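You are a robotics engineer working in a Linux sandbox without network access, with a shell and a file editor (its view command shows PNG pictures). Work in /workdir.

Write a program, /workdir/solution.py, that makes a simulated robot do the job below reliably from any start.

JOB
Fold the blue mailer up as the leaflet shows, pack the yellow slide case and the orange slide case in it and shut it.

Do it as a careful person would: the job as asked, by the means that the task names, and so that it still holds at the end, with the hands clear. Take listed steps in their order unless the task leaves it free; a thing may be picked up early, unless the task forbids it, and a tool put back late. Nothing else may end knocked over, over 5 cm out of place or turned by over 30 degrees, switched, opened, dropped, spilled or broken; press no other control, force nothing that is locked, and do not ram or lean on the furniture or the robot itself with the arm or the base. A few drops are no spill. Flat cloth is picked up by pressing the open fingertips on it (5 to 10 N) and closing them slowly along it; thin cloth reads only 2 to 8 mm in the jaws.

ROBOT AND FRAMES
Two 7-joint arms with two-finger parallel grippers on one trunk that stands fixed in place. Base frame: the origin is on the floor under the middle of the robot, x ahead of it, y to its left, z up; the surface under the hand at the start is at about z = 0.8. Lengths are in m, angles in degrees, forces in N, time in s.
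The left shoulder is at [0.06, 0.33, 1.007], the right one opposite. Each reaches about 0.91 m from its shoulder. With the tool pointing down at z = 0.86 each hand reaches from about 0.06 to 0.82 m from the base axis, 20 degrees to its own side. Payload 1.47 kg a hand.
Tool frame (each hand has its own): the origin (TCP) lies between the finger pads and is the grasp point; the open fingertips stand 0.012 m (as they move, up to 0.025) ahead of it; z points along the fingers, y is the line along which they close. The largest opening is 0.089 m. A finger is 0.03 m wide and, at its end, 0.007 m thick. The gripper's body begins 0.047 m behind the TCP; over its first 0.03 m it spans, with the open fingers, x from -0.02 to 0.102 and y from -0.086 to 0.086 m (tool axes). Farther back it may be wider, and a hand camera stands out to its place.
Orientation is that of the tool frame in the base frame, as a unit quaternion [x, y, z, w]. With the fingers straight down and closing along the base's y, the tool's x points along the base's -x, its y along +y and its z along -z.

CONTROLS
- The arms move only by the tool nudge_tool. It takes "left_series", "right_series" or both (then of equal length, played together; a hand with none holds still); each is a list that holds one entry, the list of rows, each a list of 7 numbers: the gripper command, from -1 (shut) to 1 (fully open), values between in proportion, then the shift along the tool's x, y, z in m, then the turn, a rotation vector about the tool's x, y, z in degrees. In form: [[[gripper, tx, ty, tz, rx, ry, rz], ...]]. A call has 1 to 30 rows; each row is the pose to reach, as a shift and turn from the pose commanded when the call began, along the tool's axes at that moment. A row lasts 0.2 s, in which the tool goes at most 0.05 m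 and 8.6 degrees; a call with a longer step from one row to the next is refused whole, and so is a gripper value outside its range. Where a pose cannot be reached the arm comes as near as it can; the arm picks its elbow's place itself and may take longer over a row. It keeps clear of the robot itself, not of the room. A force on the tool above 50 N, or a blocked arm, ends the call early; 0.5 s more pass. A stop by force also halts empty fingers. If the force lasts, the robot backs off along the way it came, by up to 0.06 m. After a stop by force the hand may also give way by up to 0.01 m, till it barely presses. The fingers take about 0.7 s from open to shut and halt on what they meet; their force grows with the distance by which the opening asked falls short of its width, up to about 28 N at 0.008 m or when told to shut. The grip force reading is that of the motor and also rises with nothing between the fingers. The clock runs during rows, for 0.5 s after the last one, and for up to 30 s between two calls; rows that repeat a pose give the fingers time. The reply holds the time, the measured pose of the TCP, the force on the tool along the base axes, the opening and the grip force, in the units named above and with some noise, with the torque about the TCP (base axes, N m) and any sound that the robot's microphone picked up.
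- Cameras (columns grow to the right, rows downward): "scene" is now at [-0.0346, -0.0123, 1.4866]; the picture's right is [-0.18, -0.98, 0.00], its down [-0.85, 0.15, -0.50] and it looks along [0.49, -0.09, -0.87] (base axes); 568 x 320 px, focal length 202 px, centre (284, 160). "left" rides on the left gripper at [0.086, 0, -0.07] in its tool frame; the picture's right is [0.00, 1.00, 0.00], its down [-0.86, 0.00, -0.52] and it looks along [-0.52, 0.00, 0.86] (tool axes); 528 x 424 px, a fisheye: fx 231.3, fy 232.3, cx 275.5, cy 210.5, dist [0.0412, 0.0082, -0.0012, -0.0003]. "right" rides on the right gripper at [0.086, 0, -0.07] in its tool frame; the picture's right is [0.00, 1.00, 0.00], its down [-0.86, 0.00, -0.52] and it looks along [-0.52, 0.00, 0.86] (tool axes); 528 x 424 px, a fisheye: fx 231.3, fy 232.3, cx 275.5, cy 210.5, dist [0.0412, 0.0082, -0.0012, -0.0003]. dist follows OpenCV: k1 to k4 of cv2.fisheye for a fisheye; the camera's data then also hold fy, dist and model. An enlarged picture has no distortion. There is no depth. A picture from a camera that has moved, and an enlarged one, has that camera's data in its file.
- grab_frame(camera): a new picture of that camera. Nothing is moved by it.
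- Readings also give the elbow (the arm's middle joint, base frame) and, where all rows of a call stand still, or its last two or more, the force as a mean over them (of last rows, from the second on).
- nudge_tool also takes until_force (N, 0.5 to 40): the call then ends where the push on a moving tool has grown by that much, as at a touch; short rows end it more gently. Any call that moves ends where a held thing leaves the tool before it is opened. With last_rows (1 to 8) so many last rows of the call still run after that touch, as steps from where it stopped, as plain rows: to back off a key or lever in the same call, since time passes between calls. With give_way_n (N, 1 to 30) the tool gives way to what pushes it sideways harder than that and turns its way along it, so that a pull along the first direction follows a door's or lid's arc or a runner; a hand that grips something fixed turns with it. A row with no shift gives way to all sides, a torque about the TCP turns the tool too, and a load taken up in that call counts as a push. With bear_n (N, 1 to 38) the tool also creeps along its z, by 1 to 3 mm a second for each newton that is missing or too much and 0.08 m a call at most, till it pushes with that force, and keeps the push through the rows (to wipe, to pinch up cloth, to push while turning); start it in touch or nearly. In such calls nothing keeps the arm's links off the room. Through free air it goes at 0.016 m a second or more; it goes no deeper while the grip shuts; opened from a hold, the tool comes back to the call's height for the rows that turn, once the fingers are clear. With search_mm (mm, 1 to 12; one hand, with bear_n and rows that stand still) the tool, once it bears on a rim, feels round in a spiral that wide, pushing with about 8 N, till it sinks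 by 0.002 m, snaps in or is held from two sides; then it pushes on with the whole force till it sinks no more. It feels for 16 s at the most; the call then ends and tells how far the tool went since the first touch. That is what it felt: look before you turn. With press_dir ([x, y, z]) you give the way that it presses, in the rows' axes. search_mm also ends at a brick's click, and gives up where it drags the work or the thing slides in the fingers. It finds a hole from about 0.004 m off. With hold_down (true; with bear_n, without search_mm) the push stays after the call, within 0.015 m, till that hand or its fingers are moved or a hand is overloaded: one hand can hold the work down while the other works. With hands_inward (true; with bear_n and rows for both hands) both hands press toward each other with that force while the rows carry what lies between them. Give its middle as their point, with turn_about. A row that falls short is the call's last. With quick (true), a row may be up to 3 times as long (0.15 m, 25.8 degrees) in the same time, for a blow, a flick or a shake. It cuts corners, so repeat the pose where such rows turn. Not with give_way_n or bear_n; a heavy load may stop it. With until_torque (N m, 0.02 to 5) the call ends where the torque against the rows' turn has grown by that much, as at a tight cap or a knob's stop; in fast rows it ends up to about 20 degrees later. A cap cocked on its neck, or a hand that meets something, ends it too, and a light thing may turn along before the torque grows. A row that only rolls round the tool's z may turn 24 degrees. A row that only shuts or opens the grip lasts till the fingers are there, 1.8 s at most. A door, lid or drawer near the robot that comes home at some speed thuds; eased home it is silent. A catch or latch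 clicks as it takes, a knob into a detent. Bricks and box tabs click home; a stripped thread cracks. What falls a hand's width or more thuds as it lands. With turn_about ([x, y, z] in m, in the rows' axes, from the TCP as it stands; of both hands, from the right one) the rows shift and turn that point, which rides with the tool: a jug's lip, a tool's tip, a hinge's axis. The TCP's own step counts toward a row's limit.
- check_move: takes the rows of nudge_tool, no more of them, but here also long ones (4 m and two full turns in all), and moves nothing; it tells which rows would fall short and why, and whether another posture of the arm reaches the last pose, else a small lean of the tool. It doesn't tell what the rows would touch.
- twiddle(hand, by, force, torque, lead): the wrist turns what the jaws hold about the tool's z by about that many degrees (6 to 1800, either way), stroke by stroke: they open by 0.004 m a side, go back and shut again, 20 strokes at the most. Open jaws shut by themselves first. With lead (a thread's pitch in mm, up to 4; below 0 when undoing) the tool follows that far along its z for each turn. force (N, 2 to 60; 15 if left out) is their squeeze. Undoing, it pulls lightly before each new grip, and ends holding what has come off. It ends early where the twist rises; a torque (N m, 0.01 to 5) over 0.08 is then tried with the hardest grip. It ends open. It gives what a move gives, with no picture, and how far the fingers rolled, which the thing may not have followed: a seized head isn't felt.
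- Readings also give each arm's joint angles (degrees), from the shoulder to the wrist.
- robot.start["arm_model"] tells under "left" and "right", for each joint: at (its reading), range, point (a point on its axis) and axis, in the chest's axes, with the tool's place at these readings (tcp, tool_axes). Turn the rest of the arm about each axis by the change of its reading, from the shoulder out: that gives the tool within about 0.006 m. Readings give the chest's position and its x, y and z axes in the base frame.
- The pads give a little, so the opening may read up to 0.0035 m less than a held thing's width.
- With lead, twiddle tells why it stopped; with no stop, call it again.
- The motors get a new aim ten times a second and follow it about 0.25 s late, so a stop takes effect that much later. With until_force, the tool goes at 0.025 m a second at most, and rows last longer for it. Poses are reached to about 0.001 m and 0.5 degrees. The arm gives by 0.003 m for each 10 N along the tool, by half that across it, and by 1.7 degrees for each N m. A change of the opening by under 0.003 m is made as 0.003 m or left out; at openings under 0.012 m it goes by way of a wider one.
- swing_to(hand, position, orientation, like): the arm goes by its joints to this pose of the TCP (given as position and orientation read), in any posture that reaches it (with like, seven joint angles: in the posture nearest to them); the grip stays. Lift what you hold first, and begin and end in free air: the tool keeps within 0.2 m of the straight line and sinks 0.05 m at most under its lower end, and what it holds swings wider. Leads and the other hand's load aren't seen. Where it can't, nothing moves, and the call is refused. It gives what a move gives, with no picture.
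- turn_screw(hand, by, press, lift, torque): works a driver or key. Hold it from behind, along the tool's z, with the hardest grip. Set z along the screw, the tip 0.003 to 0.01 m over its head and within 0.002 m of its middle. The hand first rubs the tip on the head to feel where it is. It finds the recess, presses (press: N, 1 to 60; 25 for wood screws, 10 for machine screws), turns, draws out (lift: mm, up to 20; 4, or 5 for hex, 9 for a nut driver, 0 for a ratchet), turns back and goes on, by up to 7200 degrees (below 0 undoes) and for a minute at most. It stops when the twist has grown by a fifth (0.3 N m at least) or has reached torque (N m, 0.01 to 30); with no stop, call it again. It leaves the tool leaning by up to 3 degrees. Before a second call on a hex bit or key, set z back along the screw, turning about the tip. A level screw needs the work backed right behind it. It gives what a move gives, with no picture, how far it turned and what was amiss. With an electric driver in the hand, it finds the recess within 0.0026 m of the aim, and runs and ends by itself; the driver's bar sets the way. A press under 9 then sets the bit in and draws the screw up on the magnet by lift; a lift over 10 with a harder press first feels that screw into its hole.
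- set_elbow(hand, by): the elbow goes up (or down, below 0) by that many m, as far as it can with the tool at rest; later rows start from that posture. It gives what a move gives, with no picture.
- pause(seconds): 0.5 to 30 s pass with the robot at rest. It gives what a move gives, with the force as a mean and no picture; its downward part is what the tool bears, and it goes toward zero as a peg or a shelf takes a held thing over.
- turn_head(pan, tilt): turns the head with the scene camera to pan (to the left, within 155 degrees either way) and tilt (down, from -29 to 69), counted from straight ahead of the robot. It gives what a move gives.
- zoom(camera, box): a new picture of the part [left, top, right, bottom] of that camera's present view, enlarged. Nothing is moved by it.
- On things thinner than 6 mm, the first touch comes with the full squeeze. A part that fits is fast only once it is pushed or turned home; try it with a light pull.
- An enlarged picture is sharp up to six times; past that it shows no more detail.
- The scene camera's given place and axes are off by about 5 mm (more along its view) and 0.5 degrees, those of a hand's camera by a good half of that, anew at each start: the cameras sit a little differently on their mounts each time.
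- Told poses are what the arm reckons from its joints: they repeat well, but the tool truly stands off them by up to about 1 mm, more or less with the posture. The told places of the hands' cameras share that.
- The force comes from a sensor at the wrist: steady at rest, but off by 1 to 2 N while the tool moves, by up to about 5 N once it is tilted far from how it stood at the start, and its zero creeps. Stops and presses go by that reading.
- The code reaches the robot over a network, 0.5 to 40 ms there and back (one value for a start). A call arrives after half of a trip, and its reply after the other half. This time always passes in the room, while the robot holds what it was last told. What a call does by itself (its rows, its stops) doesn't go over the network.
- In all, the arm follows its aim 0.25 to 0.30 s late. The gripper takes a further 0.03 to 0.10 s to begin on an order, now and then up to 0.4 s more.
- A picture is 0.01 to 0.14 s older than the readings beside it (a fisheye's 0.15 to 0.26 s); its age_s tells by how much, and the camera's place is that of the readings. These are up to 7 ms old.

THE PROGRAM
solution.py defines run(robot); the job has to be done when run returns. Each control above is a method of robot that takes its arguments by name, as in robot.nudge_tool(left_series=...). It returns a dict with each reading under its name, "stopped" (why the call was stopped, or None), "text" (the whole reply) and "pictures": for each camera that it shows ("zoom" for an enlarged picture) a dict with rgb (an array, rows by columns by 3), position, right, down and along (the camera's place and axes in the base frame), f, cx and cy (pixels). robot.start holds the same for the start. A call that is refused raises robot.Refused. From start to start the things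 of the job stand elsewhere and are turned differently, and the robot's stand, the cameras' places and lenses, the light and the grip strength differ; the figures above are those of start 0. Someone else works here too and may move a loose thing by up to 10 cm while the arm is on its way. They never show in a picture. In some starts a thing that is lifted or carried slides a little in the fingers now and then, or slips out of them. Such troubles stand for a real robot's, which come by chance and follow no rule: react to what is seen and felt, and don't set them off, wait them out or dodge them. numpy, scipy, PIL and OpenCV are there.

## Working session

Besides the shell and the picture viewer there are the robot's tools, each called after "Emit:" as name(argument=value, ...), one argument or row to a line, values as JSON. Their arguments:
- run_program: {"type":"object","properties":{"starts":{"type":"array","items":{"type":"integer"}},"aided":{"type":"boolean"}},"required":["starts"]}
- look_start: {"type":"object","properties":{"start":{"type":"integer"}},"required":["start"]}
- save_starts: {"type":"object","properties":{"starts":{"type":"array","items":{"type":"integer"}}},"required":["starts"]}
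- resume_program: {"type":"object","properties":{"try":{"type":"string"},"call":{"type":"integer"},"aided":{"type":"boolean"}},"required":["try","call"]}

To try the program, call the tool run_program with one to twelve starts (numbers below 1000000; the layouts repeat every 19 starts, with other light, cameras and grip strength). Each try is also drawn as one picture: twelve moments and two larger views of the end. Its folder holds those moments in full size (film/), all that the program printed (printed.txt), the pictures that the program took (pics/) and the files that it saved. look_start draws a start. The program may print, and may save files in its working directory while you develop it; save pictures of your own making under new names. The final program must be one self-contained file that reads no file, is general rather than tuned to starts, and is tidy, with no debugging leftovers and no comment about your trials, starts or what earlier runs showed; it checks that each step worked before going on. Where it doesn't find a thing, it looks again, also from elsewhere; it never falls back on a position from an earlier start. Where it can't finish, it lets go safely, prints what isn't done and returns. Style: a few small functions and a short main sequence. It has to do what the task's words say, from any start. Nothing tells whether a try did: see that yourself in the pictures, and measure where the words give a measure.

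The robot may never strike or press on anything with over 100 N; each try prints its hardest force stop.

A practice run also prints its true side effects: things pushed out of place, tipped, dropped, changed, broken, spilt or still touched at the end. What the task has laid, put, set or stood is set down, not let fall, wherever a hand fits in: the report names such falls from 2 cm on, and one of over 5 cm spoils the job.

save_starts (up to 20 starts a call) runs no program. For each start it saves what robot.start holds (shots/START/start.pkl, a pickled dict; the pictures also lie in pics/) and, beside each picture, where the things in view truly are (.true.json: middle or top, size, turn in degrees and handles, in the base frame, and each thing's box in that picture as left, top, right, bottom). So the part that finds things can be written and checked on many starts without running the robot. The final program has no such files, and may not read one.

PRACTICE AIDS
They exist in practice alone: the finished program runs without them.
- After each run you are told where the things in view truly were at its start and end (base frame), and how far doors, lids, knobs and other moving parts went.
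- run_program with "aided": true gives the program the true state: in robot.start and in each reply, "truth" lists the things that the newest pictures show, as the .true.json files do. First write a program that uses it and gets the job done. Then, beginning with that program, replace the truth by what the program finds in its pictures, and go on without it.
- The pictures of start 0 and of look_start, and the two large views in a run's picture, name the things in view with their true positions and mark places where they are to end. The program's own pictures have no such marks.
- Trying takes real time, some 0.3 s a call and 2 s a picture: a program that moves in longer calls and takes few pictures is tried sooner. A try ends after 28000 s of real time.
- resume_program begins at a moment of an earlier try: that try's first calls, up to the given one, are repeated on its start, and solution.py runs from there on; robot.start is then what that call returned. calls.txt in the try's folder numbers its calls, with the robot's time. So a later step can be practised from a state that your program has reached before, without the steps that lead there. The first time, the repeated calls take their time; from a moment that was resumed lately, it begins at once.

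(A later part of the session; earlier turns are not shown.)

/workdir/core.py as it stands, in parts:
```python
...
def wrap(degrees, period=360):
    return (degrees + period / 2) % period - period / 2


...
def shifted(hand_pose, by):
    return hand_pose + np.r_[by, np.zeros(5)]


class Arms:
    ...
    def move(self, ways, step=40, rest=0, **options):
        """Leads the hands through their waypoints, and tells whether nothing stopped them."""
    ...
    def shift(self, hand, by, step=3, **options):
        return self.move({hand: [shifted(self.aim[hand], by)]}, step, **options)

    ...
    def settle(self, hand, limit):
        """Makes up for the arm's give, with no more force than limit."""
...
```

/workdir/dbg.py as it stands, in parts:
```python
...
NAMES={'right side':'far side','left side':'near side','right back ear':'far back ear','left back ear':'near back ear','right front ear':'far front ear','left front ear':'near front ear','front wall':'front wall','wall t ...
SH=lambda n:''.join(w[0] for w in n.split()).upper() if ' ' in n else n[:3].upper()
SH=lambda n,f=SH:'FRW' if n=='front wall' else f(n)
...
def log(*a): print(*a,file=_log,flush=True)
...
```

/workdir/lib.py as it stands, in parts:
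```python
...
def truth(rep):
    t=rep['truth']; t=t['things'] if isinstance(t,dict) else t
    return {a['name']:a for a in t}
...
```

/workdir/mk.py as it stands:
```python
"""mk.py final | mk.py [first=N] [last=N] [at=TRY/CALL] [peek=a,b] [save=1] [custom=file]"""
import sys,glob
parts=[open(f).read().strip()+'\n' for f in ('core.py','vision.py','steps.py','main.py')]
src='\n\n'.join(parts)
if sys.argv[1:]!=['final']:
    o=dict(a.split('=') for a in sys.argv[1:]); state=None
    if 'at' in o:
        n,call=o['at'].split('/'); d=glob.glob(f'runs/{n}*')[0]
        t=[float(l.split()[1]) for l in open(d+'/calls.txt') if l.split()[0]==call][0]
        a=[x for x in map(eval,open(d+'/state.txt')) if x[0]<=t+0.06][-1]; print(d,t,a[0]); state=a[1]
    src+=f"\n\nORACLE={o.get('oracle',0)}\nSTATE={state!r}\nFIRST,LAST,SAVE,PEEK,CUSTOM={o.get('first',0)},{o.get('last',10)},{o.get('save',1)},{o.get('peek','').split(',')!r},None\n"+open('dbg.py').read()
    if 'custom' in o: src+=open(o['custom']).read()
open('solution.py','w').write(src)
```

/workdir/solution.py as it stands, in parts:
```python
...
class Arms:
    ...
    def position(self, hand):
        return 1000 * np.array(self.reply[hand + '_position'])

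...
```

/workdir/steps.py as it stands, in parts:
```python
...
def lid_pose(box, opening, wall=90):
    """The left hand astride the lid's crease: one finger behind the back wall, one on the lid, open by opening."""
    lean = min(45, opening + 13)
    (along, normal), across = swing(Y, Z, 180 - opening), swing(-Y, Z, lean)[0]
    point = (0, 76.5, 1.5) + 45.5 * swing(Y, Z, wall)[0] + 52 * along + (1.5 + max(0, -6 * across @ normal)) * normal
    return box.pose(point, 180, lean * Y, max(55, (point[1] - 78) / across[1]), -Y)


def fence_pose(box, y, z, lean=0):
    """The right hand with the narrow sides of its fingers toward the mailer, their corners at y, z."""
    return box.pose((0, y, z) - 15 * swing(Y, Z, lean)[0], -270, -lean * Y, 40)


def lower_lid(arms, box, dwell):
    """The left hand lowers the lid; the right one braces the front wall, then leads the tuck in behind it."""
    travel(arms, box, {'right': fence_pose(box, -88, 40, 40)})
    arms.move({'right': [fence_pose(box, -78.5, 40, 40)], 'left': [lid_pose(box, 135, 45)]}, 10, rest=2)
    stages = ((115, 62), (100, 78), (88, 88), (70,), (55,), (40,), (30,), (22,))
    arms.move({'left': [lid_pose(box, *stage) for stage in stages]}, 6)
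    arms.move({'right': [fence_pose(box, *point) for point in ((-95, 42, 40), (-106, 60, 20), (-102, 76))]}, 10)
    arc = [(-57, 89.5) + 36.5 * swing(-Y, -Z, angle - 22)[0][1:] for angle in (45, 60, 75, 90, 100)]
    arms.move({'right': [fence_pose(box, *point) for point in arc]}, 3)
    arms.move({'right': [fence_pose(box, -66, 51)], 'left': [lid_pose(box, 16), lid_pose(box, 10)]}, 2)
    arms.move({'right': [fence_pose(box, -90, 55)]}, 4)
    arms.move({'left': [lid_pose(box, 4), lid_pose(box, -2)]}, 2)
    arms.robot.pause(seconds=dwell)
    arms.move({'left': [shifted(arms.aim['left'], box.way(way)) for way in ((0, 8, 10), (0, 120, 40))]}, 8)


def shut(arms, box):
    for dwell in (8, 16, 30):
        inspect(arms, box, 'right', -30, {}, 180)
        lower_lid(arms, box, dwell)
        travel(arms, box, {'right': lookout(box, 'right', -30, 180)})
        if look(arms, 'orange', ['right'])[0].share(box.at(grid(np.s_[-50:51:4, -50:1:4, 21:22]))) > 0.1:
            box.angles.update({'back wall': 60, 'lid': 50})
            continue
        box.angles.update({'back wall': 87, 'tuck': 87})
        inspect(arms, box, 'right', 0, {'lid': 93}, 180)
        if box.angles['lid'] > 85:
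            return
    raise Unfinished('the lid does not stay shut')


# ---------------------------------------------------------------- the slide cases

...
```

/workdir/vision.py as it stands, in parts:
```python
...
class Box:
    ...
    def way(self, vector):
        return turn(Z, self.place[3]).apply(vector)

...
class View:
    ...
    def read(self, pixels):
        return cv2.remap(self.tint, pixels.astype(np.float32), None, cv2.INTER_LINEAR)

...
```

Emit:
resume_program(
  try="068_start236",
  call=353,
  aided=true,
)

```text
start 236: the program ran to its end; ended at 839 s after 51 calls; force stops 0; side effects: none; picture: runs/069_start236/film.png
truly, at the start (base frame, m): blue mailer middle [0.38, 0.118, 0.816], turned 0.0 degrees; yellow slide case middle [0.333, -0.092, 0.824], turned -1.0 degrees; blue mailer inside top [0.38, 0.12, 0.818], turned 0.0 degrees; orange slide case middle [0.446, -0.172, 0.824], turned -172.0 degrees; blue mailer back wall middle [0.38, 0.218, 0.816], turned to -0.0 degrees (shut 90.0, open 0.0); blue mailer lid middle [0.38, 0.312, 0.816], turned to 0.0 degrees (shut 90.0, open 0.0); blue mailer right back ear middle [0.479, 0.217, 0.816], turned to 0.0 degrees (shut 90.0, open 0.0); blue mailer right lid wing middle [0.469, 0.315, 0.816], turned to 0.0 degrees (shut 90.0, open 0.0); blue mailer left back ear middle [0.281, 0.217, 0.816], turned to 0.0 degrees (shut 90.0, open 0.0); packing board middle [0.38, 0.145, 0.807], turned -90.0 degrees; blue mailer left lid wing middle [0.291, 0.315, 0.816], turned to 0.0 degrees (shut 90.0, open 0.0); blue mailer right side middle [0.479, 0.118, 0.816], turned to 0.0 degrees (shut 90.0, open 0.0); blue mailer lid flap middle [0.38, 0.401, 0.816],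 turned to 0.0 degrees (shut 90.0, open 0.0); mailer leaflet middle [0.63, 0.145, 0.933], turned -90.0 degrees; blue mailer left side middle [0.281, 0.118, 0.816], turned to 0.0 degrees (shut 90.0, open 0.0); blue mailer inner wall middle [0.38, -0.032, 0.816], turned to 0.0 degrees (shut 90.0, open 0.0)
truly, at the end (base frame, m): blue mailer middle [0.38, 0.13, 0.816], turned 0.0 degrees; blue mailer inside top [0.38, 0.132, 0.818], turned 0.0 degrees; blue mailer lid middle [0.38, 0.137, 0.86], turned to 94.1 degrees (shut 90.0, open 0.0); blue mailer wall top middle [0.38, 0.057, 0.862], turned to 80.8 degrees (shut 90.0, open 0.0); blue mailer lid flap middle [0.38, 0.065, 0.84], turned to 85.5 degrees (shut 90.0, open 0.0); blue mailer inner wall middle [0.38, 0.06, 0.84], turned to 98.2 degrees (shut 90.0, open 0.0); blue mailer front wall middle [0.38, 0.053, 0.839], turned to 89.4 degrees (shut 90.0, open 0.0); blue mailer right front ear middle [0.428, 0.057, 0.839], turned to 89.6 degrees (shut 90.0, open 0.0); blue mailer back wall middle [0.38, 0.208, 0.839], turned to 87.3 degrees (shut 90.0, open 0.0); blue mailer right lid wing middle [0.449, 0.135, 0.843], turned to 101.4 degrees (shut 90.0, open 0.0); blue mailer right side middle [0.457, 0.13, 0.839], turned to 89.9 degrees (shut 90.0, open 0.0); blue mailer left side middle [0.304, 0.13, 0.839], turned to 89.9 degrees (shut 90.0, open 0.0); blue mailer right back ear middle [0.431, 0.204, 0.839], turned to 89.4 degrees (shut 90.0, open 0.0); packing board middle [0.38, 0.145, 0.807], turned -90.0 degrees; mailer leaflet middle [0.63, 0.145, 0.933], turned -90.0 degrees; loan card middle [0.58, 0.55, 0.801], turned -180.0 degrees
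truly, parts that move: blue mailer back wall turns from 90 (shut) to 0 (open) degrees: -0 at the start, -0.1 to 90.5 on the way, 87.3 at the end; blue mailer lid turns from 90 (shut) to 0 (open) degrees: 0 at the start, 0 to 94.1 on the way, 94.1 at the end; blue mailer right back ear turns from 90 (shut) to 0 (open) degrees: 0 at the start, -11.8 to 147.9 on the way, 89.4 at the end; blue mailer right lid wing turns from 90 (shut) to 0 (open) degrees: 0 at the start, 0 to 172 on the way, 101.4 at the end; blue mailer left back ear turns from 90 (shut) to 0 (open) degrees: 0 at the start, -23.4 to 146.4 on the way, 89.4 at the end; blue mailer left lid wing turns from 90 (shut) to 0 (open) degrees: 0 at the start, 0 to 171.7 on the way, 101.1 at the end; blue mailer right side turns from 90 (shut) to 0 (open) degrees: 0 at the start, 0 to 140.1 on the way, 89.9 at the end; blue mailer lid flap turns from 90 (shut) to 0 (open) degrees: 0 at the start, 0 to 100.7 on the way, 85.5 at the end
all done 760.5
```

```bash
cd /workdir && cp old/final_068.py solution.py; cat runs/069*/log.txt | cut -c1-260
```

```text
== x 705.8 [-15  -4 -14 141  38  74 -52] [43 19 14 95 -5 66 59]
   sv1 t=711 [117, 80] [ 0.3 -1.  -0. ] FRW=81/89 BW=47/41 LID=10/3 NW=95/101  5.1s
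{'far side': 89.9, 'near side': 89.9, 'far back ear': 85.8, 'far front ear': 89.6, 'near front ear': 89.6, 'front wall': 89.4, 'wall top': 80.6, 'inner wall': 98.4, 'back wall': 40.7, 'lid': 3.2, 'far wing': 101.7, 'near wing': 101.4, 'tuck': 44.4}
    724.0 lower_lid r e=-0.3,0.7,0.0 F=-0.1,-0.7,0.1 g=40.7/0 l e=-0.4,0.0,-0.3 F=0.2,1.3,0.9 g=54.4/0 
      peek  [380. 132.   0.] FBE=87 NBE=87 BW=55 LID=5
    730.7 lower_lid l e=-0.2,0.2,0.1 F=0.0,1.1,2.6 g=60.1/0 
      peek  [380. 132.   0.] FBE=90 NBE=90 BW=90 LID=66
    732.9 lower_lid r e=-0.1,-0.1,-0.2 F=-0.3,0.0,-1.3 g=40.3/0 
      peek  [380. 132.   0.] 
    737.2 lower_lid r e=-0.1,0.3,-0.5 F=-0.4,-3.0,-1.6 g=40.3/0 
      peek  [380. 132.   0.] BW=88 LID=69 TUC=96
    739.2 lower_lid r e=-0.3,-0.0,-0.8 F=-0.7,-2.8,-1.3 g=40.3/0 l e=0.3,1.6,1.9 F=0.4,4.0,3.8 g=50.4/0 
      peek  [380. 131.   0.] BW=90 LID=78 TUC=100
    742.2 lower_lid r e=0.2,-0.0,-0.6 F=0.2,0.0,-1.5 g=40.3/0 
      peek  [380. 131.   0.] BW=88 LID=81 TUC=93
    743.6 lower_lid l e=0.8,-0.1,0.2 F=0.1,-0.1,1.9 g=54.0/0 
      peek  [380. 130.   0.] LID=94 TUC=86
    756.0 lower_lid l e=0.5,-0.3,0.1 F=0.2,0.3,0.5 g=54.0/0 
      peek  [380. 130.   0.] 
760.5 {'back wall': 87.3, 'lid': 94.1, 'tuck': 85.5, 'inner wall': 98.2, 'near wing': 101.1, 'far wing': 101.4}
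760.5 {'back wall': 87.3, 'lid': 94.1, 'tuck': 85.5, 'inner wall': 98.2, 'near wing': 101.1, 'far wing': 101.4}
760.5 {'back wall': 87.3, 'lid': 94.1, 'tuck': 85.5, 'inner wall': 98.2, 'near wing': 101.1, 'far wing': 101.4}
760.5 {'back wall': 87.3, 'lid': 94.1, 'tuck': 85.5, 'inner wall': 98.2, 'near wing': 101.1, 'far wing': 101.4}
760.5 {'back wall': 87.3, 'lid': 94.1, 'tuck': 85.5, 'inner wall': 98.2, 'near wing': 101.1, 'far wing': 101.4}
all done 760.5
```

```bash
cd /workdir && python - <<'E'
import glob,numpy as np
for d in sorted(glob.glob('runs/06[789]_*')):
    L=[l.split() for l in open(d+'/calls.txt') if l[0].isdigit()]
    t=np.array([float(l[1]) for l in L]); dt=np.diff(t,prepend=0)
    for i,l in enumerate(L):
        if l[3]=='pause' and t[i]>600 and (abs(dt[i]-8.5)<.3 or abs(dt[i]-16.5)<.3):
            print(d[5:],' '.join(f'{x:.1f}' for x in dt[i-8:i]),'|',f'{dt[i]:.1f}','|',' '.join(f'{x:.1f}' for x in dt[i+1:i+4]))
E
for d in runs/064_start*; do echo $d $(grep "lower_lid l" $d/log.txt | tail -2 | cut -d' ' -f7- | tr '\n' '|') $(grep -o "TUC=[0-9]*/[0-9]*" $d/log.txt | head -1)  $(grep -o "LID=[0-9]*/[0-9]*" $d/log.txt | tail -1); done
```

```text
067_start209 1.8 6.8 2.3 4.4 2.0 1.4 1.1 1.4 | 8.5 | 4.0 3.4 1.2
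067_start211 1.5 1.7 6.8 2.3 4.3 1.5 2.0 1.3 | 8.5 | 3.9 3.3 1.1
067_start213 1.6 1.8 6.7 2.2 4.4 2.1 2.0 1.9 | 8.6 | 3.9 3.4 1.2
067_start215 1.8 6.7 2.4 4.3 1.5 0.7 2.0 1.3 | 8.5 | 4.0 3.4 1.2
067_start216 1.6 1.8 6.2 2.1 4.4 1.4 2.0 1.4 | 8.6 | 3.9 3.4 1.1
067_start218 1.8 6.8 2.2 4.3 1.4 1.2 1.8 1.4 | 8.5 | 4.1 3.4 1.2
067_start220 1.6 1.9 6.2 2.9 4.4 1.8 2.0 1.4 | 8.5 | 3.9 4.2 1.1
067_start222 1.5 1.8 6.7 2.1 4.3 1.4 1.9 1.4 | 8.5 | 3.9 3.4 1.1
067_start223 1.5 1.8 6.1 2.2 4.3 1.4 1.9 1.9 | 8.5 | 4.0 3.3 1.2
067_start226 1.6 1.7 6.6 2.3 4.3 1.4 1.9 1.3 | 8.5 | 3.9 3.4 1.1
067_start227 1.6 1.8 6.7 2.5 4.4 1.4 1.9 1.4 | 8.5 | 4.0 3.4 1.2
068_start210 1.5 1.8 6.7 2.3 4.4 1.3 2.0 1.9 | 8.5 | 4.0 3.4 1.1
068_start229 1.6 1.7 6.7 2.1 4.4 1.3 2.0 1.3 | 8.5 | 4.0 3.3 1.2
068_start231 1.6 1.7 6.2 2.1 4.4 1.5 2.0 1.3 | 8.5 | 4.0 3.3 1.2
068_start233 1.8 6.6 2.2 4.3 2.5 0.9 2.0 1.8 | 8.5 | 4.0 3.3 1.1
068_start236 1.9 6.2 2.1 4.4 1.3 2.0 0.9 1.3 | 8.5 | 1.0 3.6 3.3
068_start236 1.5 2.0 6.1 2.1 4.4 1.3 1.9 1.9 | 16.5 | 3.9 3.3 1.2
068_start238 1.6 1.9 6.7 2.2 4.4 1.3 2.0 1.4 | 8.5 | 3.9 3.4 1.2
068_start240 1.6 1.8 6.2 2.3 4.4 1.4 2.0 1.5 | 8.5 | 4.0 3.4 1.2
068_start243 1.7 6.3 2.1 4.4 1.9 1.5 1.5 1.9 | 8.5 | 1.0 3.4 3.4
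068_start243 2.0 6.3 2.1 4.4 2.1 1.1 2.0 1.4 | 16.5 | 3.9 3.4 1.2
068_start244 1.6 1.8 6.7 2.3 4.4 1.4 2.0 1.4 | 8.5 | 4.0 3.4 1.2
068_start247 1.8 6.6 2.2 4.3 1.8 1.0 1.9 1.9 | 8.5 | 3.9 3.3 1.2
068_start249 1.5 1.8 6.8 2.3 4.3 2.0 1.9 1.4 | 8.5 | 4.0 3.3 1.2
068_start256 2.0 6.8 2.2 4.4 1.9 1.7 1.4 1.4 | 8.5 | 1.0 3.6 3.4
068_start256 1.6 2.0 6.8 2.2 4.4 1.4 2.0 1.4 | 16.5 | 4.0 3.4 1.2
069_start236 0.0 1.1 1.9 0.0 0.0 1.4 0.0 0.0 | 8.5 | 3.9 0.0 0.1
runs/064_start76 l e=0.6,0.2,0.8 F=0.2,0.7,1.8 g=56.0/0 |l e=-0.1,0.5,-0.1 F=0.2,-0.1,-0.8 g=55.6/0 | TUC=48/45 LID=92/92
runs/064_start77 l e=1.0,-0.0,0.8 F=0.0,0.2,1.5 g=54.1/0 |l e=0.5,0.5,-0.3 F=0.2,0.3,-0.2 g=54.1/0 | TUC=48/45 LID=92/94
runs/064_start78 l e=0.4,-0.5,1.3 F=0.8,1.3,3.1 g=54.8/2 |l e=-0.7,-1.0,0.3 F=1.6,0.0,-0.8 g=54.0/0 | TUC=48/45 LID=96/94
runs/064_start81 l e=0.6,-0.4,1.4 F=-0.6,0.4,3.4 g=54.5/0 |l e=-0.4,0.1,-0.3 F=-0.5,-0.3,-0.1 g=54.0/0 | TUC=50/47 LID=91/91
runs/064_start83 l e=0.4,-0.1,1.8 F=-0.5,0.6,5.1 g=54.8/0 |l e=0.4,0.3,0.2 F=-0.3,0.0,1.6 g=54.5/0 | TUC=49/45 LID=92/92
runs/064_start85 l e=0.1,-0.7,2.6 F=-1.6,-0.8,4.3 g=54.5/2 |l e=0.0,0.6,0.3 F=0.2,-0.6,0.2 g=54.0/0 | TUC=49/46 LID=90/92
runs/064_start87 l e=0.7,-0.3,1.7 F=-1.1,1.0,3.4 g=55.0/0 |l e=-0.3,0.1,-0.1 F=-0.1,0.1,0.1 g=54.2/0 | TUC=52/49 LID=97/92
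runs/064_start89 l e=0.0,0.4,0.4 F=-0.5,0.2,1.4 g=55.5/0 |l e=0.0,0.2,0.4 F=-0.7,-0.3,-0.3 g=55.5/0 | TUC=49/45 LID=92/94
runs/064_start90 l e=0.6,-0.3,1.7 F=0.4,-0.6,3.2 g=54.8/1 |l e=-0.3,-0.4,-0.4 F=-0.5,-0.3,0.3 g=54.4/0 | TUC=49/47 LID=90/92
runs/064_start91 l e=0.1,-0.3,1.1 F=-0.5,1.5,3.2 g=54.8/1 |l e=-0.0,-0.1,0.3 F=0.2,0.5,0.3 g=54.8/0 | TUC=48/44 LID=96/92
runs/064_start93 l e=0.1,-0.6,1.1 F=-0.2,2.2,3.8 g=55.1/0 |l e=-0.1,0.1,-0.0 F=0.1,0.5,0.9 g=55.1/0 | TUC=51/48 LID=100/91
runs/064_start94 l e=-0.1,-0.2,0.2 F=-0.1,0.3,0.7 g=54.1/0 |l e=-0.3,0.1,-0.3 F=-0.1,-0.4,-0.3 g=54.1/0 | TUC=49/46 LID=89/93
```

```bash
cd /workdir; for s in 243 256; do grep -B1 pause runs/068_start$s/calls.txt | tail -5 | head -2; done; cat > exp.py <<'E'
def _see(arms,tag):
    r=arms.robot.grab_frame(camera='right'); T=truth(r); T.update(truth(arms.robot.grab_frame(camera='left')));T.update(truth(arms.robot.grab_frame(camera='scene')))
    m=T.get('blue mailer',{}); q=arms.reply
    log(tag,q['t'],m.get('centre'),m.get('tilt'),{SH(v):T['blue mailer '+k]['now'] for k,v in NAMES.items() if 'blue mailer '+k in T and v in('back wall','lid','tuck','inner wall','near wing','far wing','far back ear')},q['left_position'],q['left_force'],q['left_finger_gap'],q['left_grip_force'],q['right_position'],q['right_force'])
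def _x(arms,box):
    log(arms.reply['text'][:300]); arms.aim['left'][7]=55; arms.aim['right'][7]=40
    _see(arms,'down'); arms.reply=arms.robot.pause(seconds=8); _see(arms,'dwelt')
    for k in range(4):
        arms.shift('left',np.array([0,2,2.5]),8); _see(arms,'up')
    arms.shift('left',np.array([0,112,30]),8); _see(arms,'off')
    for s in (5,15):
        arms.reply=arms.robot.pause(seconds=s); _see(arms,'wait')
CUSTOM=[('x',_x)]
E
python mk.py custom=exp.py save=0
```

```text
351 713.2 s nudge_tool
352 721.7 s pause
331 702.9 s nudge_tool
332 711.4 s pause
```

Emit:
resume_program(
  try="068_start236",
  call=370,
  aided=true,
)

```text
start 236: the program ran to its end; ended at 781 s after 36 calls; force stops 0; side effects: none; picture: runs/070_start236/film.png
truly, at the start (base frame, m): blue mailer middle [0.38, 0.118, 0.816], turned 0.0 degrees; yellow slide case middle [0.333, -0.092, 0.824], turned -1.0 degrees; blue mailer inside top [0.38, 0.12, 0.818], turned 0.0 degrees; orange slide case middle [0.446, -0.172, 0.824], turned -172.0 degrees; blue mailer back wall middle [0.38, 0.218, 0.816], turned to -0.0 degrees (shut 90.0, open 0.0); blue mailer lid middle [0.38, 0.312, 0.816], turned to 0.0 degrees (shut 90.0, open 0.0); blue mailer right back ear middle [0.479, 0.217, 0.816], turned to 0.0 degrees (shut 90.0, open 0.0); blue mailer right lid wing middle [0.469, 0.315, 0.816], turned to 0.0 degrees (shut 90.0, open 0.0); blue mailer left back ear middle [0.281, 0.217, 0.816], turned to 0.0 degrees (shut 90.0, open 0.0); packing board middle [0.38, 0.145, 0.807], turned -90.0 degrees; blue mailer left lid wing middle [0.291, 0.315, 0.816], turned to 0.0 degrees (shut 90.0, open 0.0); blue mailer right side middle [0.479, 0.118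, 0.816], turned to 0.0 degrees (shut 90.0, open 0.0); blue mailer lid flap middle [0.38, 0.401, 0.816], turned to 0.0 degrees (shut 90.0, open 0.0); mailer leaflet middle [0.63, 0.145, 0.933], turned -90.0 degrees; blue mailer left side middle [0.281, 0.118, 0.816], turned to 0.0 degrees (shut 90.0, open 0.0); blue mailer inner wall middle [0.38, -0.032, 0.816], turned to 0.0 degrees (shut 90.0, open 0.0)
truly, at the end (base frame, m): blue mailer middle [0.381, 0.131, 0.816], turned 0.0 degrees; blue mailer lid flap middle [0.38, 0.068, 0.88], turned to 87.8 degrees (shut 90.0, open 0.0); blue mailer wall top middle [0.38, 0.058, 0.862], turned to 80.6 degrees (shut 90.0, open 0.0); blue mailer front wall middle [0.38, 0.055, 0.839], turned to 89.4 degrees (shut 90.0, open 0.0); blue mailer inner wall middle [0.38, 0.062, 0.84], turned to 98.3 degrees (shut 90.0, open 0.0); blue mailer right front ear middle [0.428, 0.058, 0.839], turned to 89.6 degrees (shut 90.0, open 0.0); blue mailer lid middle [0.381, 0.142, 0.88], turned to 79.6 degrees (shut 90.0, open 0.0); blue mailer right lid wing middle [0.449, 0.135, 0.864], turned to 101.6 degrees (shut 90.0, open 0.0); blue mailer left lid wing middle [0.312, 0.135, 0.864], turned to 101.3 degrees (shut 90.0, open 0.0); blue mailer back wall middle [0.381, 0.21, 0.839], turned to 85.7 degrees (shut 90.0, open 0.0); blue mailer right side middle [0.457, 0.131, 0.839], turned to 89.9 degrees (shut 90.0, open 0.0); blue mailer left side middle [0.304, 0.132, 0.839], turned to 89.9 degrees (shut 90.0, open 0.0); blue mailer right back ear middle [0.432, 0.205, 0.839], turned to 89.3 degrees (shut 90.0, open 0.0); packing board middle [0.38, 0.145, 0.807], turned -90.0 degrees; mailer leaflet middle [0.63, 0.145, 0.933],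 turned -90.0 degrees; loan card middle [0.58, 0.55, 0.801], turned -180.0 degrees
truly, parts that move: blue mailer back wall turns from 90 (shut) to 0 (open) degrees: -0 at the start, -0 to 90.6 on the way, 85.7 at the end; blue mailer lid turns from 90 (shut) to 0 (open) degrees: 0 at the start, 0 to 79.7 on the way, 79.6 at the end; blue mailer right back ear turns from 90 (shut) to 0 (open) degrees: 0 at the start, 0 to 90 on the way, 89.3 at the end; blue mailer right lid wing turns from 90 (shut) to 0 (open) degrees: 0 at the start, 0 to 101.7 on the way, 101.6 at the end; blue mailer left back ear turns from 90 (shut) to 0 (open) degrees: 0 at the start, 0 to 90 on the way, 89.3 at the end; blue mailer left lid wing turns from 90 (shut) to 0 (open) degrees: 0 at the start, 0 to 101.4 on the way, 101.3 at the end; blue mailer right side turns from 90 (shut) to 0 (open) degrees: 0 at the start, 0 to 89.9 on the way, 89.9 at the end; blue mailer lid flap turns from 90 (shut) to 0 (open) degrees: 0 at the start, 0 to 95 on the way, 87.8 at the end
all done 780.6
```

```bash
cd /workdir && cp solution.py old/probe_lid.py; cp old/final_068.py solution.py; cat runs/070*/log.txt | cut -c1-300
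```

```text
== x 742.8 [ -3 -20  21 151  25  47   1] [ 36   7  12 121  -2  52 140]
t: 742.8
left_position: [0.3824, 0.1896, 0.8861]
left_orientation: [0.995, 0.003, 0.002, 0.099]
left_force: [-2.8, 4.0, 15.3]
left_ft_torque: [-0.03, 0.2, 0.01]
left_finger_gap: 0.0588
left_grip_force: 8.5
left_joint angles: [-2.8, -19.9, 21.1, 150.9, 24.8, 46.8, 0.7]
left_elbow: [0.0067, 0.309, 1.2
down 742.8 [0.38, 0.132, 0.816] 0 {'FBE': 89.3, 'IW': 98.4, 'BW': 86.0, 'LID': 79.3, 'FW': 101.6, 'NW': 101.3, 'TUC': 88.2} [0.3824, 0.1896, 0.8861] [-2.8, 4.0, 15.3] 0.0588 8.5 [0.3806, 0.0291, 0.8945] [0.3, 0.3, -0.5]
dwelt 751.4 [0.381, 0.131, 0.816] 0 {'FBE': 89.3, 'IW': 98.4, 'BW': 86.1, 'LID': 79.2, 'FW': 101.6, 'NW': 101.3, 'TUC': 88.3} [0.3828, 0.1894, 0.8844] [-0.3, 3.4, 11.9] 0.0584 6.9 [0.3806, 0.0292, 0.8945] [0.2, 0.6, -0.3]
    752.2 _x l e=0.4,-1.0,-4.5 F=0.8,1.4,7.7 g=57.1/4 
up 752.2 [0.381, 0.131, 0.816] 0 {'FBE': 89.3, 'IW': 98.4, 'BW': 85.7, 'LID': 79.7, 'FW': 101.6, 'NW': 101.3, 'TUC': 87.8} [0.3828, 0.1906, 0.8841] [0.8, 1.4, 7.7] 0.0571 3.7 [0.3807, 0.0292, 0.8944] [0.2, 0.6, -0.2]
    754.3 _x l e=-0.2,-0.4,0.0 F=-0.2,1.6,1.3 g=55.2/0 
up 754.3 [0.381, 0.131, 0.816] 0 {'FBE': 89.3, 'IW': 98.3, 'BW': 85.7, 'LID': 79.6, 'FW': 101.6, 'NW': 101.3, 'TUC': 87.8} [0.3822, 0.1932, 0.8911] [-0.2, 1.6, 1.3] 0.0552 0.1 [0.3808, 0.0292, 0.8944] [0.0, 0.6, -0.4]
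    755.1 _x l e=-0.5,-0.3,-0.3 F=0.3,0.4,0.6 g=54.8/0 
up 755.1 [0.381, 0.131, 0.816] 0 {'FBE': 89.3, 'IW': 98.3, 'BW': 85.7, 'LID': 79.6, 'FW': 101.6, 'NW': 101.3, 'TUC': 87.8} [0.3819, 0.1953, 0.8933] [0.3, 0.4, 0.6] 0.0548 0.2 [0.3808, 0.0292, 0.8944] [0.2, 0.5, -0.4]
    755.9 _x l e=-0.1,-0.7,-0.6 F=0.1,0.5,0.6 g=54.8/0 
up 755.9 [0.381, 0.131, 0.816] 0 {'FBE': 89.3, 'IW': 98.3, 'BW': 85.7, 'LID': 79.6, 'FW': 101.6, 'NW': 101.3, 'TUC': 87.8} [0.3823, 0.1969, 0.8955] [0.1, 0.5, 0.6] 0.0548 0.0 [0.3808, 0.0292, 0.8944] [0.0, 0.5, -0.2]
    759.5 _x l e=-0.4,-0.2,-0.6 F=0.1,0.4,0.9 g=54.8/0 
off 759.5 [0.381, 0.131, 0.816] 0 {'FBE': 89.3, 'IW': 98.3, 'BW': 85.7, 'LID': 79.6, 'FW': 101.6, 'NW': 101.3, 'TUC': 87.8} [0.382, 0.3094, 0.9255] [0.1, 0.4, 0.9] 0.0548 0.1 [0.3807, 0.0292, 0.8944] [0.3, 0.5, -0.3]
wait 765.0 [0.381, 0.131, 0.816] 0 {'FBE': 89.3, 'IW': 98.3, 'BW': 85.7, 'LID': 79.6, 'FW': 101.6, 'NW': 101.3, 'TUC': 87.8} [0.3821, 0.3092, 0.9254] [-0.1, 0.3, 0.8] 0.0548 0.1 [0.3807, 0.0292, 0.8944] [0.3, 0.7, -0.5]
wait 780.6 [0.381, 0.131, 0.816] 0 {'FBE': 89.3, 'IW': 98.3, 'BW': 85.7, 'LID': 79.6, 'FW': 101.6, 'NW': 101.3, 'TUC': 87.8} [0.3821, 0.3092, 0.9254] [-0.2, 0.4, 0.8] 0.0548 0.0 [0.3807, 0.0292, 0.8944] [0.1, 0.5, -0.4]
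all done 780.6
```

```bash
cd /workdir
for s in 243 256; do python recon.py runs/068_start$s "$(ls runs/068_start$s/pics | grep right.png | tail -$([ $s = 243 ] && echo 9 || echo 11) | head -3 | cut -c1-3 | paste -sd,)" "{**LOCKED,'near back ear':85,'far back ear':85,'back wall':45,'lid':5,'near wing':100,'far wing':100,'tuck':45}" | tail -3; done; ls runs/068_start243/pics | grep right.png | tail -10 | tr '\n' ' '
python - <<'E'
s=open('exp.py').read().split('def _x')[0]
s+='''def _x(arms,box):
    for h,y in (('left',180),('right',-270)): arms.aim[h][3]=y+wrap(arms.aim[h][3]-y)
    arms.aim['left'][7]=55; arms.aim['right'][7]=40
    log('off', (arms.aim['left']-lid_pose(box,10)).round(1), (arms.aim['right']-fence_pose(box,-66,51)).round(1))
    _see(arms,'both')
    arms.move({'left':[lid_pose(box,10)]},2); _see(arms,'10')
    arms.move({'left':[lid_pose(box,7)]},2); _see(arms,'7')
    arms.settle('left',12); _see(arms,'settled')
    arms.move({'right': [fence_pose(box, -90, 55)]}, 4); _see(arms,'fence off')
    arms.move({'left': [lid_pose(box, -2)]}, 2); _see(arms,'down')
    arms.robot.pause(seconds=8)
    arms.move({'left': [shifted(arms.aim['left'], box.way(way)) for way in ((0, 8, 10), (0, 120, 40))]}, 8); _see(arms,'off')
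CUSTOM=[('x',_x)]
'''
open('exp.py','w').write(s)
E
python mk.py at=068_start256/328 custom=exp.py save=0
```

```text
379 True [359.8 116.8 814.5  -0. ]
382 True [ 3.586e+02  1.168e+02  8.145e+02 -3.000e-01]
385 True [358.4 115.1 814.5   0. ]
358 True [3.752e+02 1.624e+02 8.145e+02 1.000e-01]
361 True [375.  162.7 814.5   0. ]
364 True [3.753e+02 1.609e+02 8.145e+02 3.000e-01]
372_right.png 379_right.png 382_right.png 385_right.png 402_right.png 405_right.png 408_right.png 425_right.png 428_right.png 431_right.png runs/068_start256 698.4 0
```

Emit:
resume_program(
  try="068_start256",
  call=328,
  aided=true,
)

```text
start 256: the program ran to its end; ended at 718 s after 27 calls; force stops 0; side effects: none; picture: runs/071_start256/film.png
truly, at the start (base frame, m): blue mailer middle [0.38, 0.168, 0.816], turned 0.0 degrees; yellow slide case middle [0.313, -0.122, 0.824], turned 83.0 degrees; blue mailer inside top [0.38, 0.17, 0.818], turned 0.0 degrees; orange slide case middle [0.436, -0.152, 0.822], turned -19.0 degrees; blue mailer inner wall middle [0.38, 0.018, 0.816], turned to 0.0 degrees (shut 90.0, open 0.0); blue mailer wall top middle [0.38, 0.043, 0.816], turned to 0.0 degrees (shut 90.0, open 0.0); blue mailer left side middle [0.281, 0.168, 0.816], turned to 0.0 degrees (shut 90.0, open 0.0); blue mailer left back ear middle [0.281, 0.267, 0.816], turned to 0.0 degrees (shut 90.0, open 0.0); blue mailer back wall middle [0.38, 0.268, 0.816], turned to -0.0 degrees (shut 90.0, open 0.0); packing board middle [0.38, 0.195, 0.807], turned -90.0 degrees; blue mailer front wall middle [0.38, 0.069, 0.816], turned to -0.0 degrees (shut 90.0, open 0.0); blue mailer right front ear middle [0.479, 0.067, 0.816], turned to -0.0 degrees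 (shut 90.0, open 0.0); blue mailer left front ear middle [0.281, 0.067, 0.816], turned to -0.0 degrees (shut 90.0, open 0.0); blue mailer left lid wing middle [0.291, 0.365, 0.816], turned to 0.0 degrees (shut 90.0, open 0.0); blue mailer lid middle [0.38, 0.362, 0.816], turned to 0.0 degrees (shut 90.0, open 0.0); blue mailer right side middle [0.479, 0.168, 0.816], turned to 0.0 degrees (shut 90.0, open 0.0)
truly, at the end (base frame, m): blue mailer middle [0.378, 0.16, 0.816], turned 0.0 degrees; blue mailer inside top [0.378, 0.162, 0.818], turned 0.0 degrees; blue mailer wall top middle [0.379, 0.086, 0.862], turned to 79.9 degrees (shut 90.0, open 0.0); blue mailer front wall middle [0.379, 0.083, 0.839], turned to 89.5 degrees (shut 90.0, open 0.0); blue mailer inner wall middle [0.379, 0.09, 0.84], turned to 99.0 degrees (shut 90.0, open 0.0); blue mailer right front ear middle [0.427, 0.087, 0.839], turned to 89.6 degrees (shut 90.0, open 0.0); blue mailer lid middle [0.378, 0.165, 0.859], turned to 92.0 degrees (shut 90.0, open 0.0); blue mailer back wall middle [0.378, 0.237, 0.839], turned to 89.9 degrees (shut 90.0, open 0.0); blue mailer right lid wing middle [0.447, 0.163, 0.842], turned to 101.7 degrees (shut 90.0, open 0.0); blue mailer right back ear middle [0.429, 0.233, 0.839], turned to 89.5 degrees (shut 90.0, open 0.0); blue mailer left side middle [0.302, 0.16, 0.839], turned to 89.3 degrees (shut 90.0, open 0.0); blue mailer right side middle [0.455, 0.16, 0.839], turned to 89.3 degrees (shut 90.0, open 0.0); packing board middle [0.38, 0.195, 0.807], turned -90.0 degrees; mailer leaflet middle [0.63, 0.195, 0.933], turned -90.0 degrees; loan card middle [0.58, 0.6, 0.801], turned -180.0 degrees; booklet middle [0.6, -0.26, 0.803], turned -97.0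 degrees
truly, parts that move: blue mailer inner wall turns from 90 (shut) to 0 (open) degrees: 0 at the start, 0 to 110.6 on the way, 99 at the end; blue mailer wall top turns from 90 (shut) to 0 (open) degrees: 0 at the start, 0 to 98.2 on the way, 79.9 at the end; blue mailer left side turns from 90 (shut) to 0 (open) degrees: 0 at the start, 0 to 141.1 on the way, 89.3 at the end; blue mailer left back ear turns from 90 (shut) to 0 (open) degrees: 0 at the start, -14.6 to 149.4 on the way, 89.3 at the end; blue mailer back wall turns from 90 (shut) to 0 (open) degrees: -0 at the start, -0.1 to 90.5 on the way, 89.9 at the end; blue mailer front wall turns from 90 (shut) to 0 (open) degrees: -0 at the start, -0 to 90.6 on the way, 89.5 at the end; blue mailer right front ear turns from 90 (shut) to 0 (open) degrees: -0 at the start, -21.5 to 146.9 on the way, 89.6 at the end; blue mailer left front ear turns from 90 (shut) to 0 (open) degrees: -0 at the start, -14.6 to 149.5 on the way, 89.6 at the end
all done 717.5
```

```bash
cd /workdir && cp old/final_068.py solution.py; cat runs/071*/log.txt | cut -c1-300
```

```text
== x 698.4 [ 15 -22  -9 156  28  46 -13] [ 62  14 -10 113   3  54 140]
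off [ 0.8  3.2  3.3 -0.2 -0.1  0.4  0.  -2. ] [-1.2  0.5 -0.6 -0.1  0.2  0.1  0.   0. ]
both 698.4 [0.379, 0.162, 0.816] 0 {'FBE': 89.3, 'IW': 99.0, 'BW': 86.7, 'LID': 77.1, 'FW': 101.7, 'NW': 99.1, 'TUC': 94.7} [0.3758, 0.2244, 0.8841] [-1.8, 3.4, 6.0] 0.0572 2.4 [0.3745, 0.0804, 0.8892] [0.3, -2.8, -1.2]
    699.8 _x l e=0.9,0.2,0.2 F=-0.8,4.3,7.3 g=56.8/3 
10 699.8 [0.379, 0.162, 0.816] 0 {'FBE': 89.8, 'IW': 99.0, 'BW': 90.3, 'LID': 77.6, 'FW': 101.7, 'NW': 99.1, 'TUC': 97.5} [0.3759, 0.2214, 0.881] [-0.8, 4.3, 7.3] 0.0568 2.7 [0.3745, 0.0802, 0.8893] [-0.1, -3.3, -1.4]
    700.7 _x l e=0.6,0.4,0.4 F=0.0,3.5,5.5 g=56.8/4 
7 700.7 [0.379, 0.162, 0.816] 0 {'FBE': 89.7, 'IW': 99.0, 'BW': 90.1, 'LID': 80.4, 'FW': 101.7, 'NW': 99.1, 'TUC': 96.2} [0.3756, 0.2203, 0.8806] [0.0, 3.5, 5.5] 0.0568 3.5 [0.3746, 0.08, 0.889] [0.4, -3.7, -1.5]
settled 700.7 [0.379, 0.162, 0.816] 0 {'FBE': 89.6, 'IW': 99.0, 'BW': 90.1, 'LID': 80.4, 'FW': 101.7, 'NW': 99.1, 'TUC': 96.2} [0.3756, 0.2203, 0.8806] [0.0, 3.5, 5.5] 0.0568 3.5 [0.3746, 0.08, 0.889] [0.4, -3.7, -1.5]
    702.9 _x r e=0.1,0.7,1.5 F=-0.1,-0.5,0.0 g=40.8/0 
fence off 702.9 [0.379, 0.161, 0.816] 0 {'FBE': 90.0, 'IW': 99.0, 'BW': 90.5, 'LID': 82.0, 'FW': 101.7, 'NW': 99.1, 'TUC': 95.5} [0.3756, 0.2197, 0.8795] [1.0, 2.8, 3.7] 0.056 1.1 [0.376, 0.0566, 0.8953] [-0.1, -0.5, 0.0]
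    704.8 _x l e=-0.0,-0.7,-0.7 F=1.1,3.1,4.7 g=54.0/2 
down 704.8 [0.378, 0.16, 0.816] 0 {'FBE': 90.0, 'IW': 99.0, 'BW': 90.5, 'LID': 91.1, 'FW': 101.7, 'NW': 99.1, 'TUC': 89.3} [0.375, 0.2159, 0.8769] [1.1, 3.1, 4.7] 0.054 2.0 [0.3758, 0.0569, 0.8952] [-0.1, -0.6, 0.1]
    717.5 _x l e=-0.2,-0.9,-2.3 F=0.4,0.4,-0.3 g=56.0/0 
off 717.5 [0.378, 0.16, 0.816] 0 {'FBE': 89.5, 'IW': 99.0, 'BW': 89.9, 'LID': 92.0, 'FW': 101.7} [0.3742, 0.3357, 0.9153] [0.4, 0.4, -0.3] 0.056 0.1 [0.3758, 0.0569, 0.8952] [0.0, -0.7, 0.2]
all done 717.5
```

```bash
cd /workdir && python - <<'E'
s=open('steps.py').read()
old=s[s.index("def lower_lid"):s.index("# ---------------------------------------------------------------- the slide cases")]
new=old.replace('''    """The left hand lowers the lid; the right one braces the front wall, then leads the tuck in behind it."""
''','''    """The left hand lowers the lid; the right one braces the front wall, then leads the tuck in behind it.

    Tells whether the lid was felt to go all the way down.
    """
''').replace('''[lid_pose(box, 16), lid_pose(box, 10)]}, 2)
''','''[lid_pose(box, 16), lid_pose(box, 7)]}, 2)
    arms.settle('left', 12)
''').replace('''    arms.move({'left': [lid_pose(box, 4), lid_pose(box, -2)]}, 2)
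''','''    arms.move({'left': [lid_pose(box, -2)]}, 2)
    down = arms.position('left')[2] < lid_pose(box, -2)[2] + 5
''').replace('''(0, 120, 40))]}, 8)
''','''(0, 120, 40))]}, 8)
    return down
''').replace("        lower_lid(arms, box, dwell)\n","        down = lower_lid(arms, box, dwell)\n").replace("if box.angles['lid'] > 85:","if down and box.angles['lid'] > 85:")
open('steps.py','w').write(s.replace(old,new))
E
python mk.py final; awk 'length>120' solution.py | wc -l; diff solution.py old/final_068.py; cp solution.py old/final_072.py
```

```text
0
775,778c775
<     """The left hand lowers the lid; the right one braces the front wall, then leads the tuck in behind it.
< 
<     Tells whether the lid was felt to go all the way down.
<     """
---
>     """The left hand lowers the lid; the right one braces the front wall, then leads the tuck in behind it."""
786,787c783
<     arms.move({'right': [fence_pose(box, -66, 51)], 'left': [lid_pose(box, 16), lid_pose(box, 7)]}, 2)
<     arms.settle('left', 12)
---
>     arms.move({'right': [fence_pose(box, -66, 51)], 'left': [lid_pose(box, 16), lid_pose(box, 10)]}, 2)
789,790c785
<     arms.move({'left': [lid_pose(box, -2)]}, 2)
<     down = arms.position('left')[2] < lid_pose(box, -2)[2] + 5
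---
>     arms.move({'left': [lid_pose(box, 4), lid_pose(box, -2)]}, 2)
793d787
<     return down
799c793
<         down = lower_lid(arms, box, dwell)
---
>         lower_lid(arms, box, dwell)
806c800
<         if down and box.angles['lid'] > 85:
---
>         if box.angles['lid'] > 85:
```

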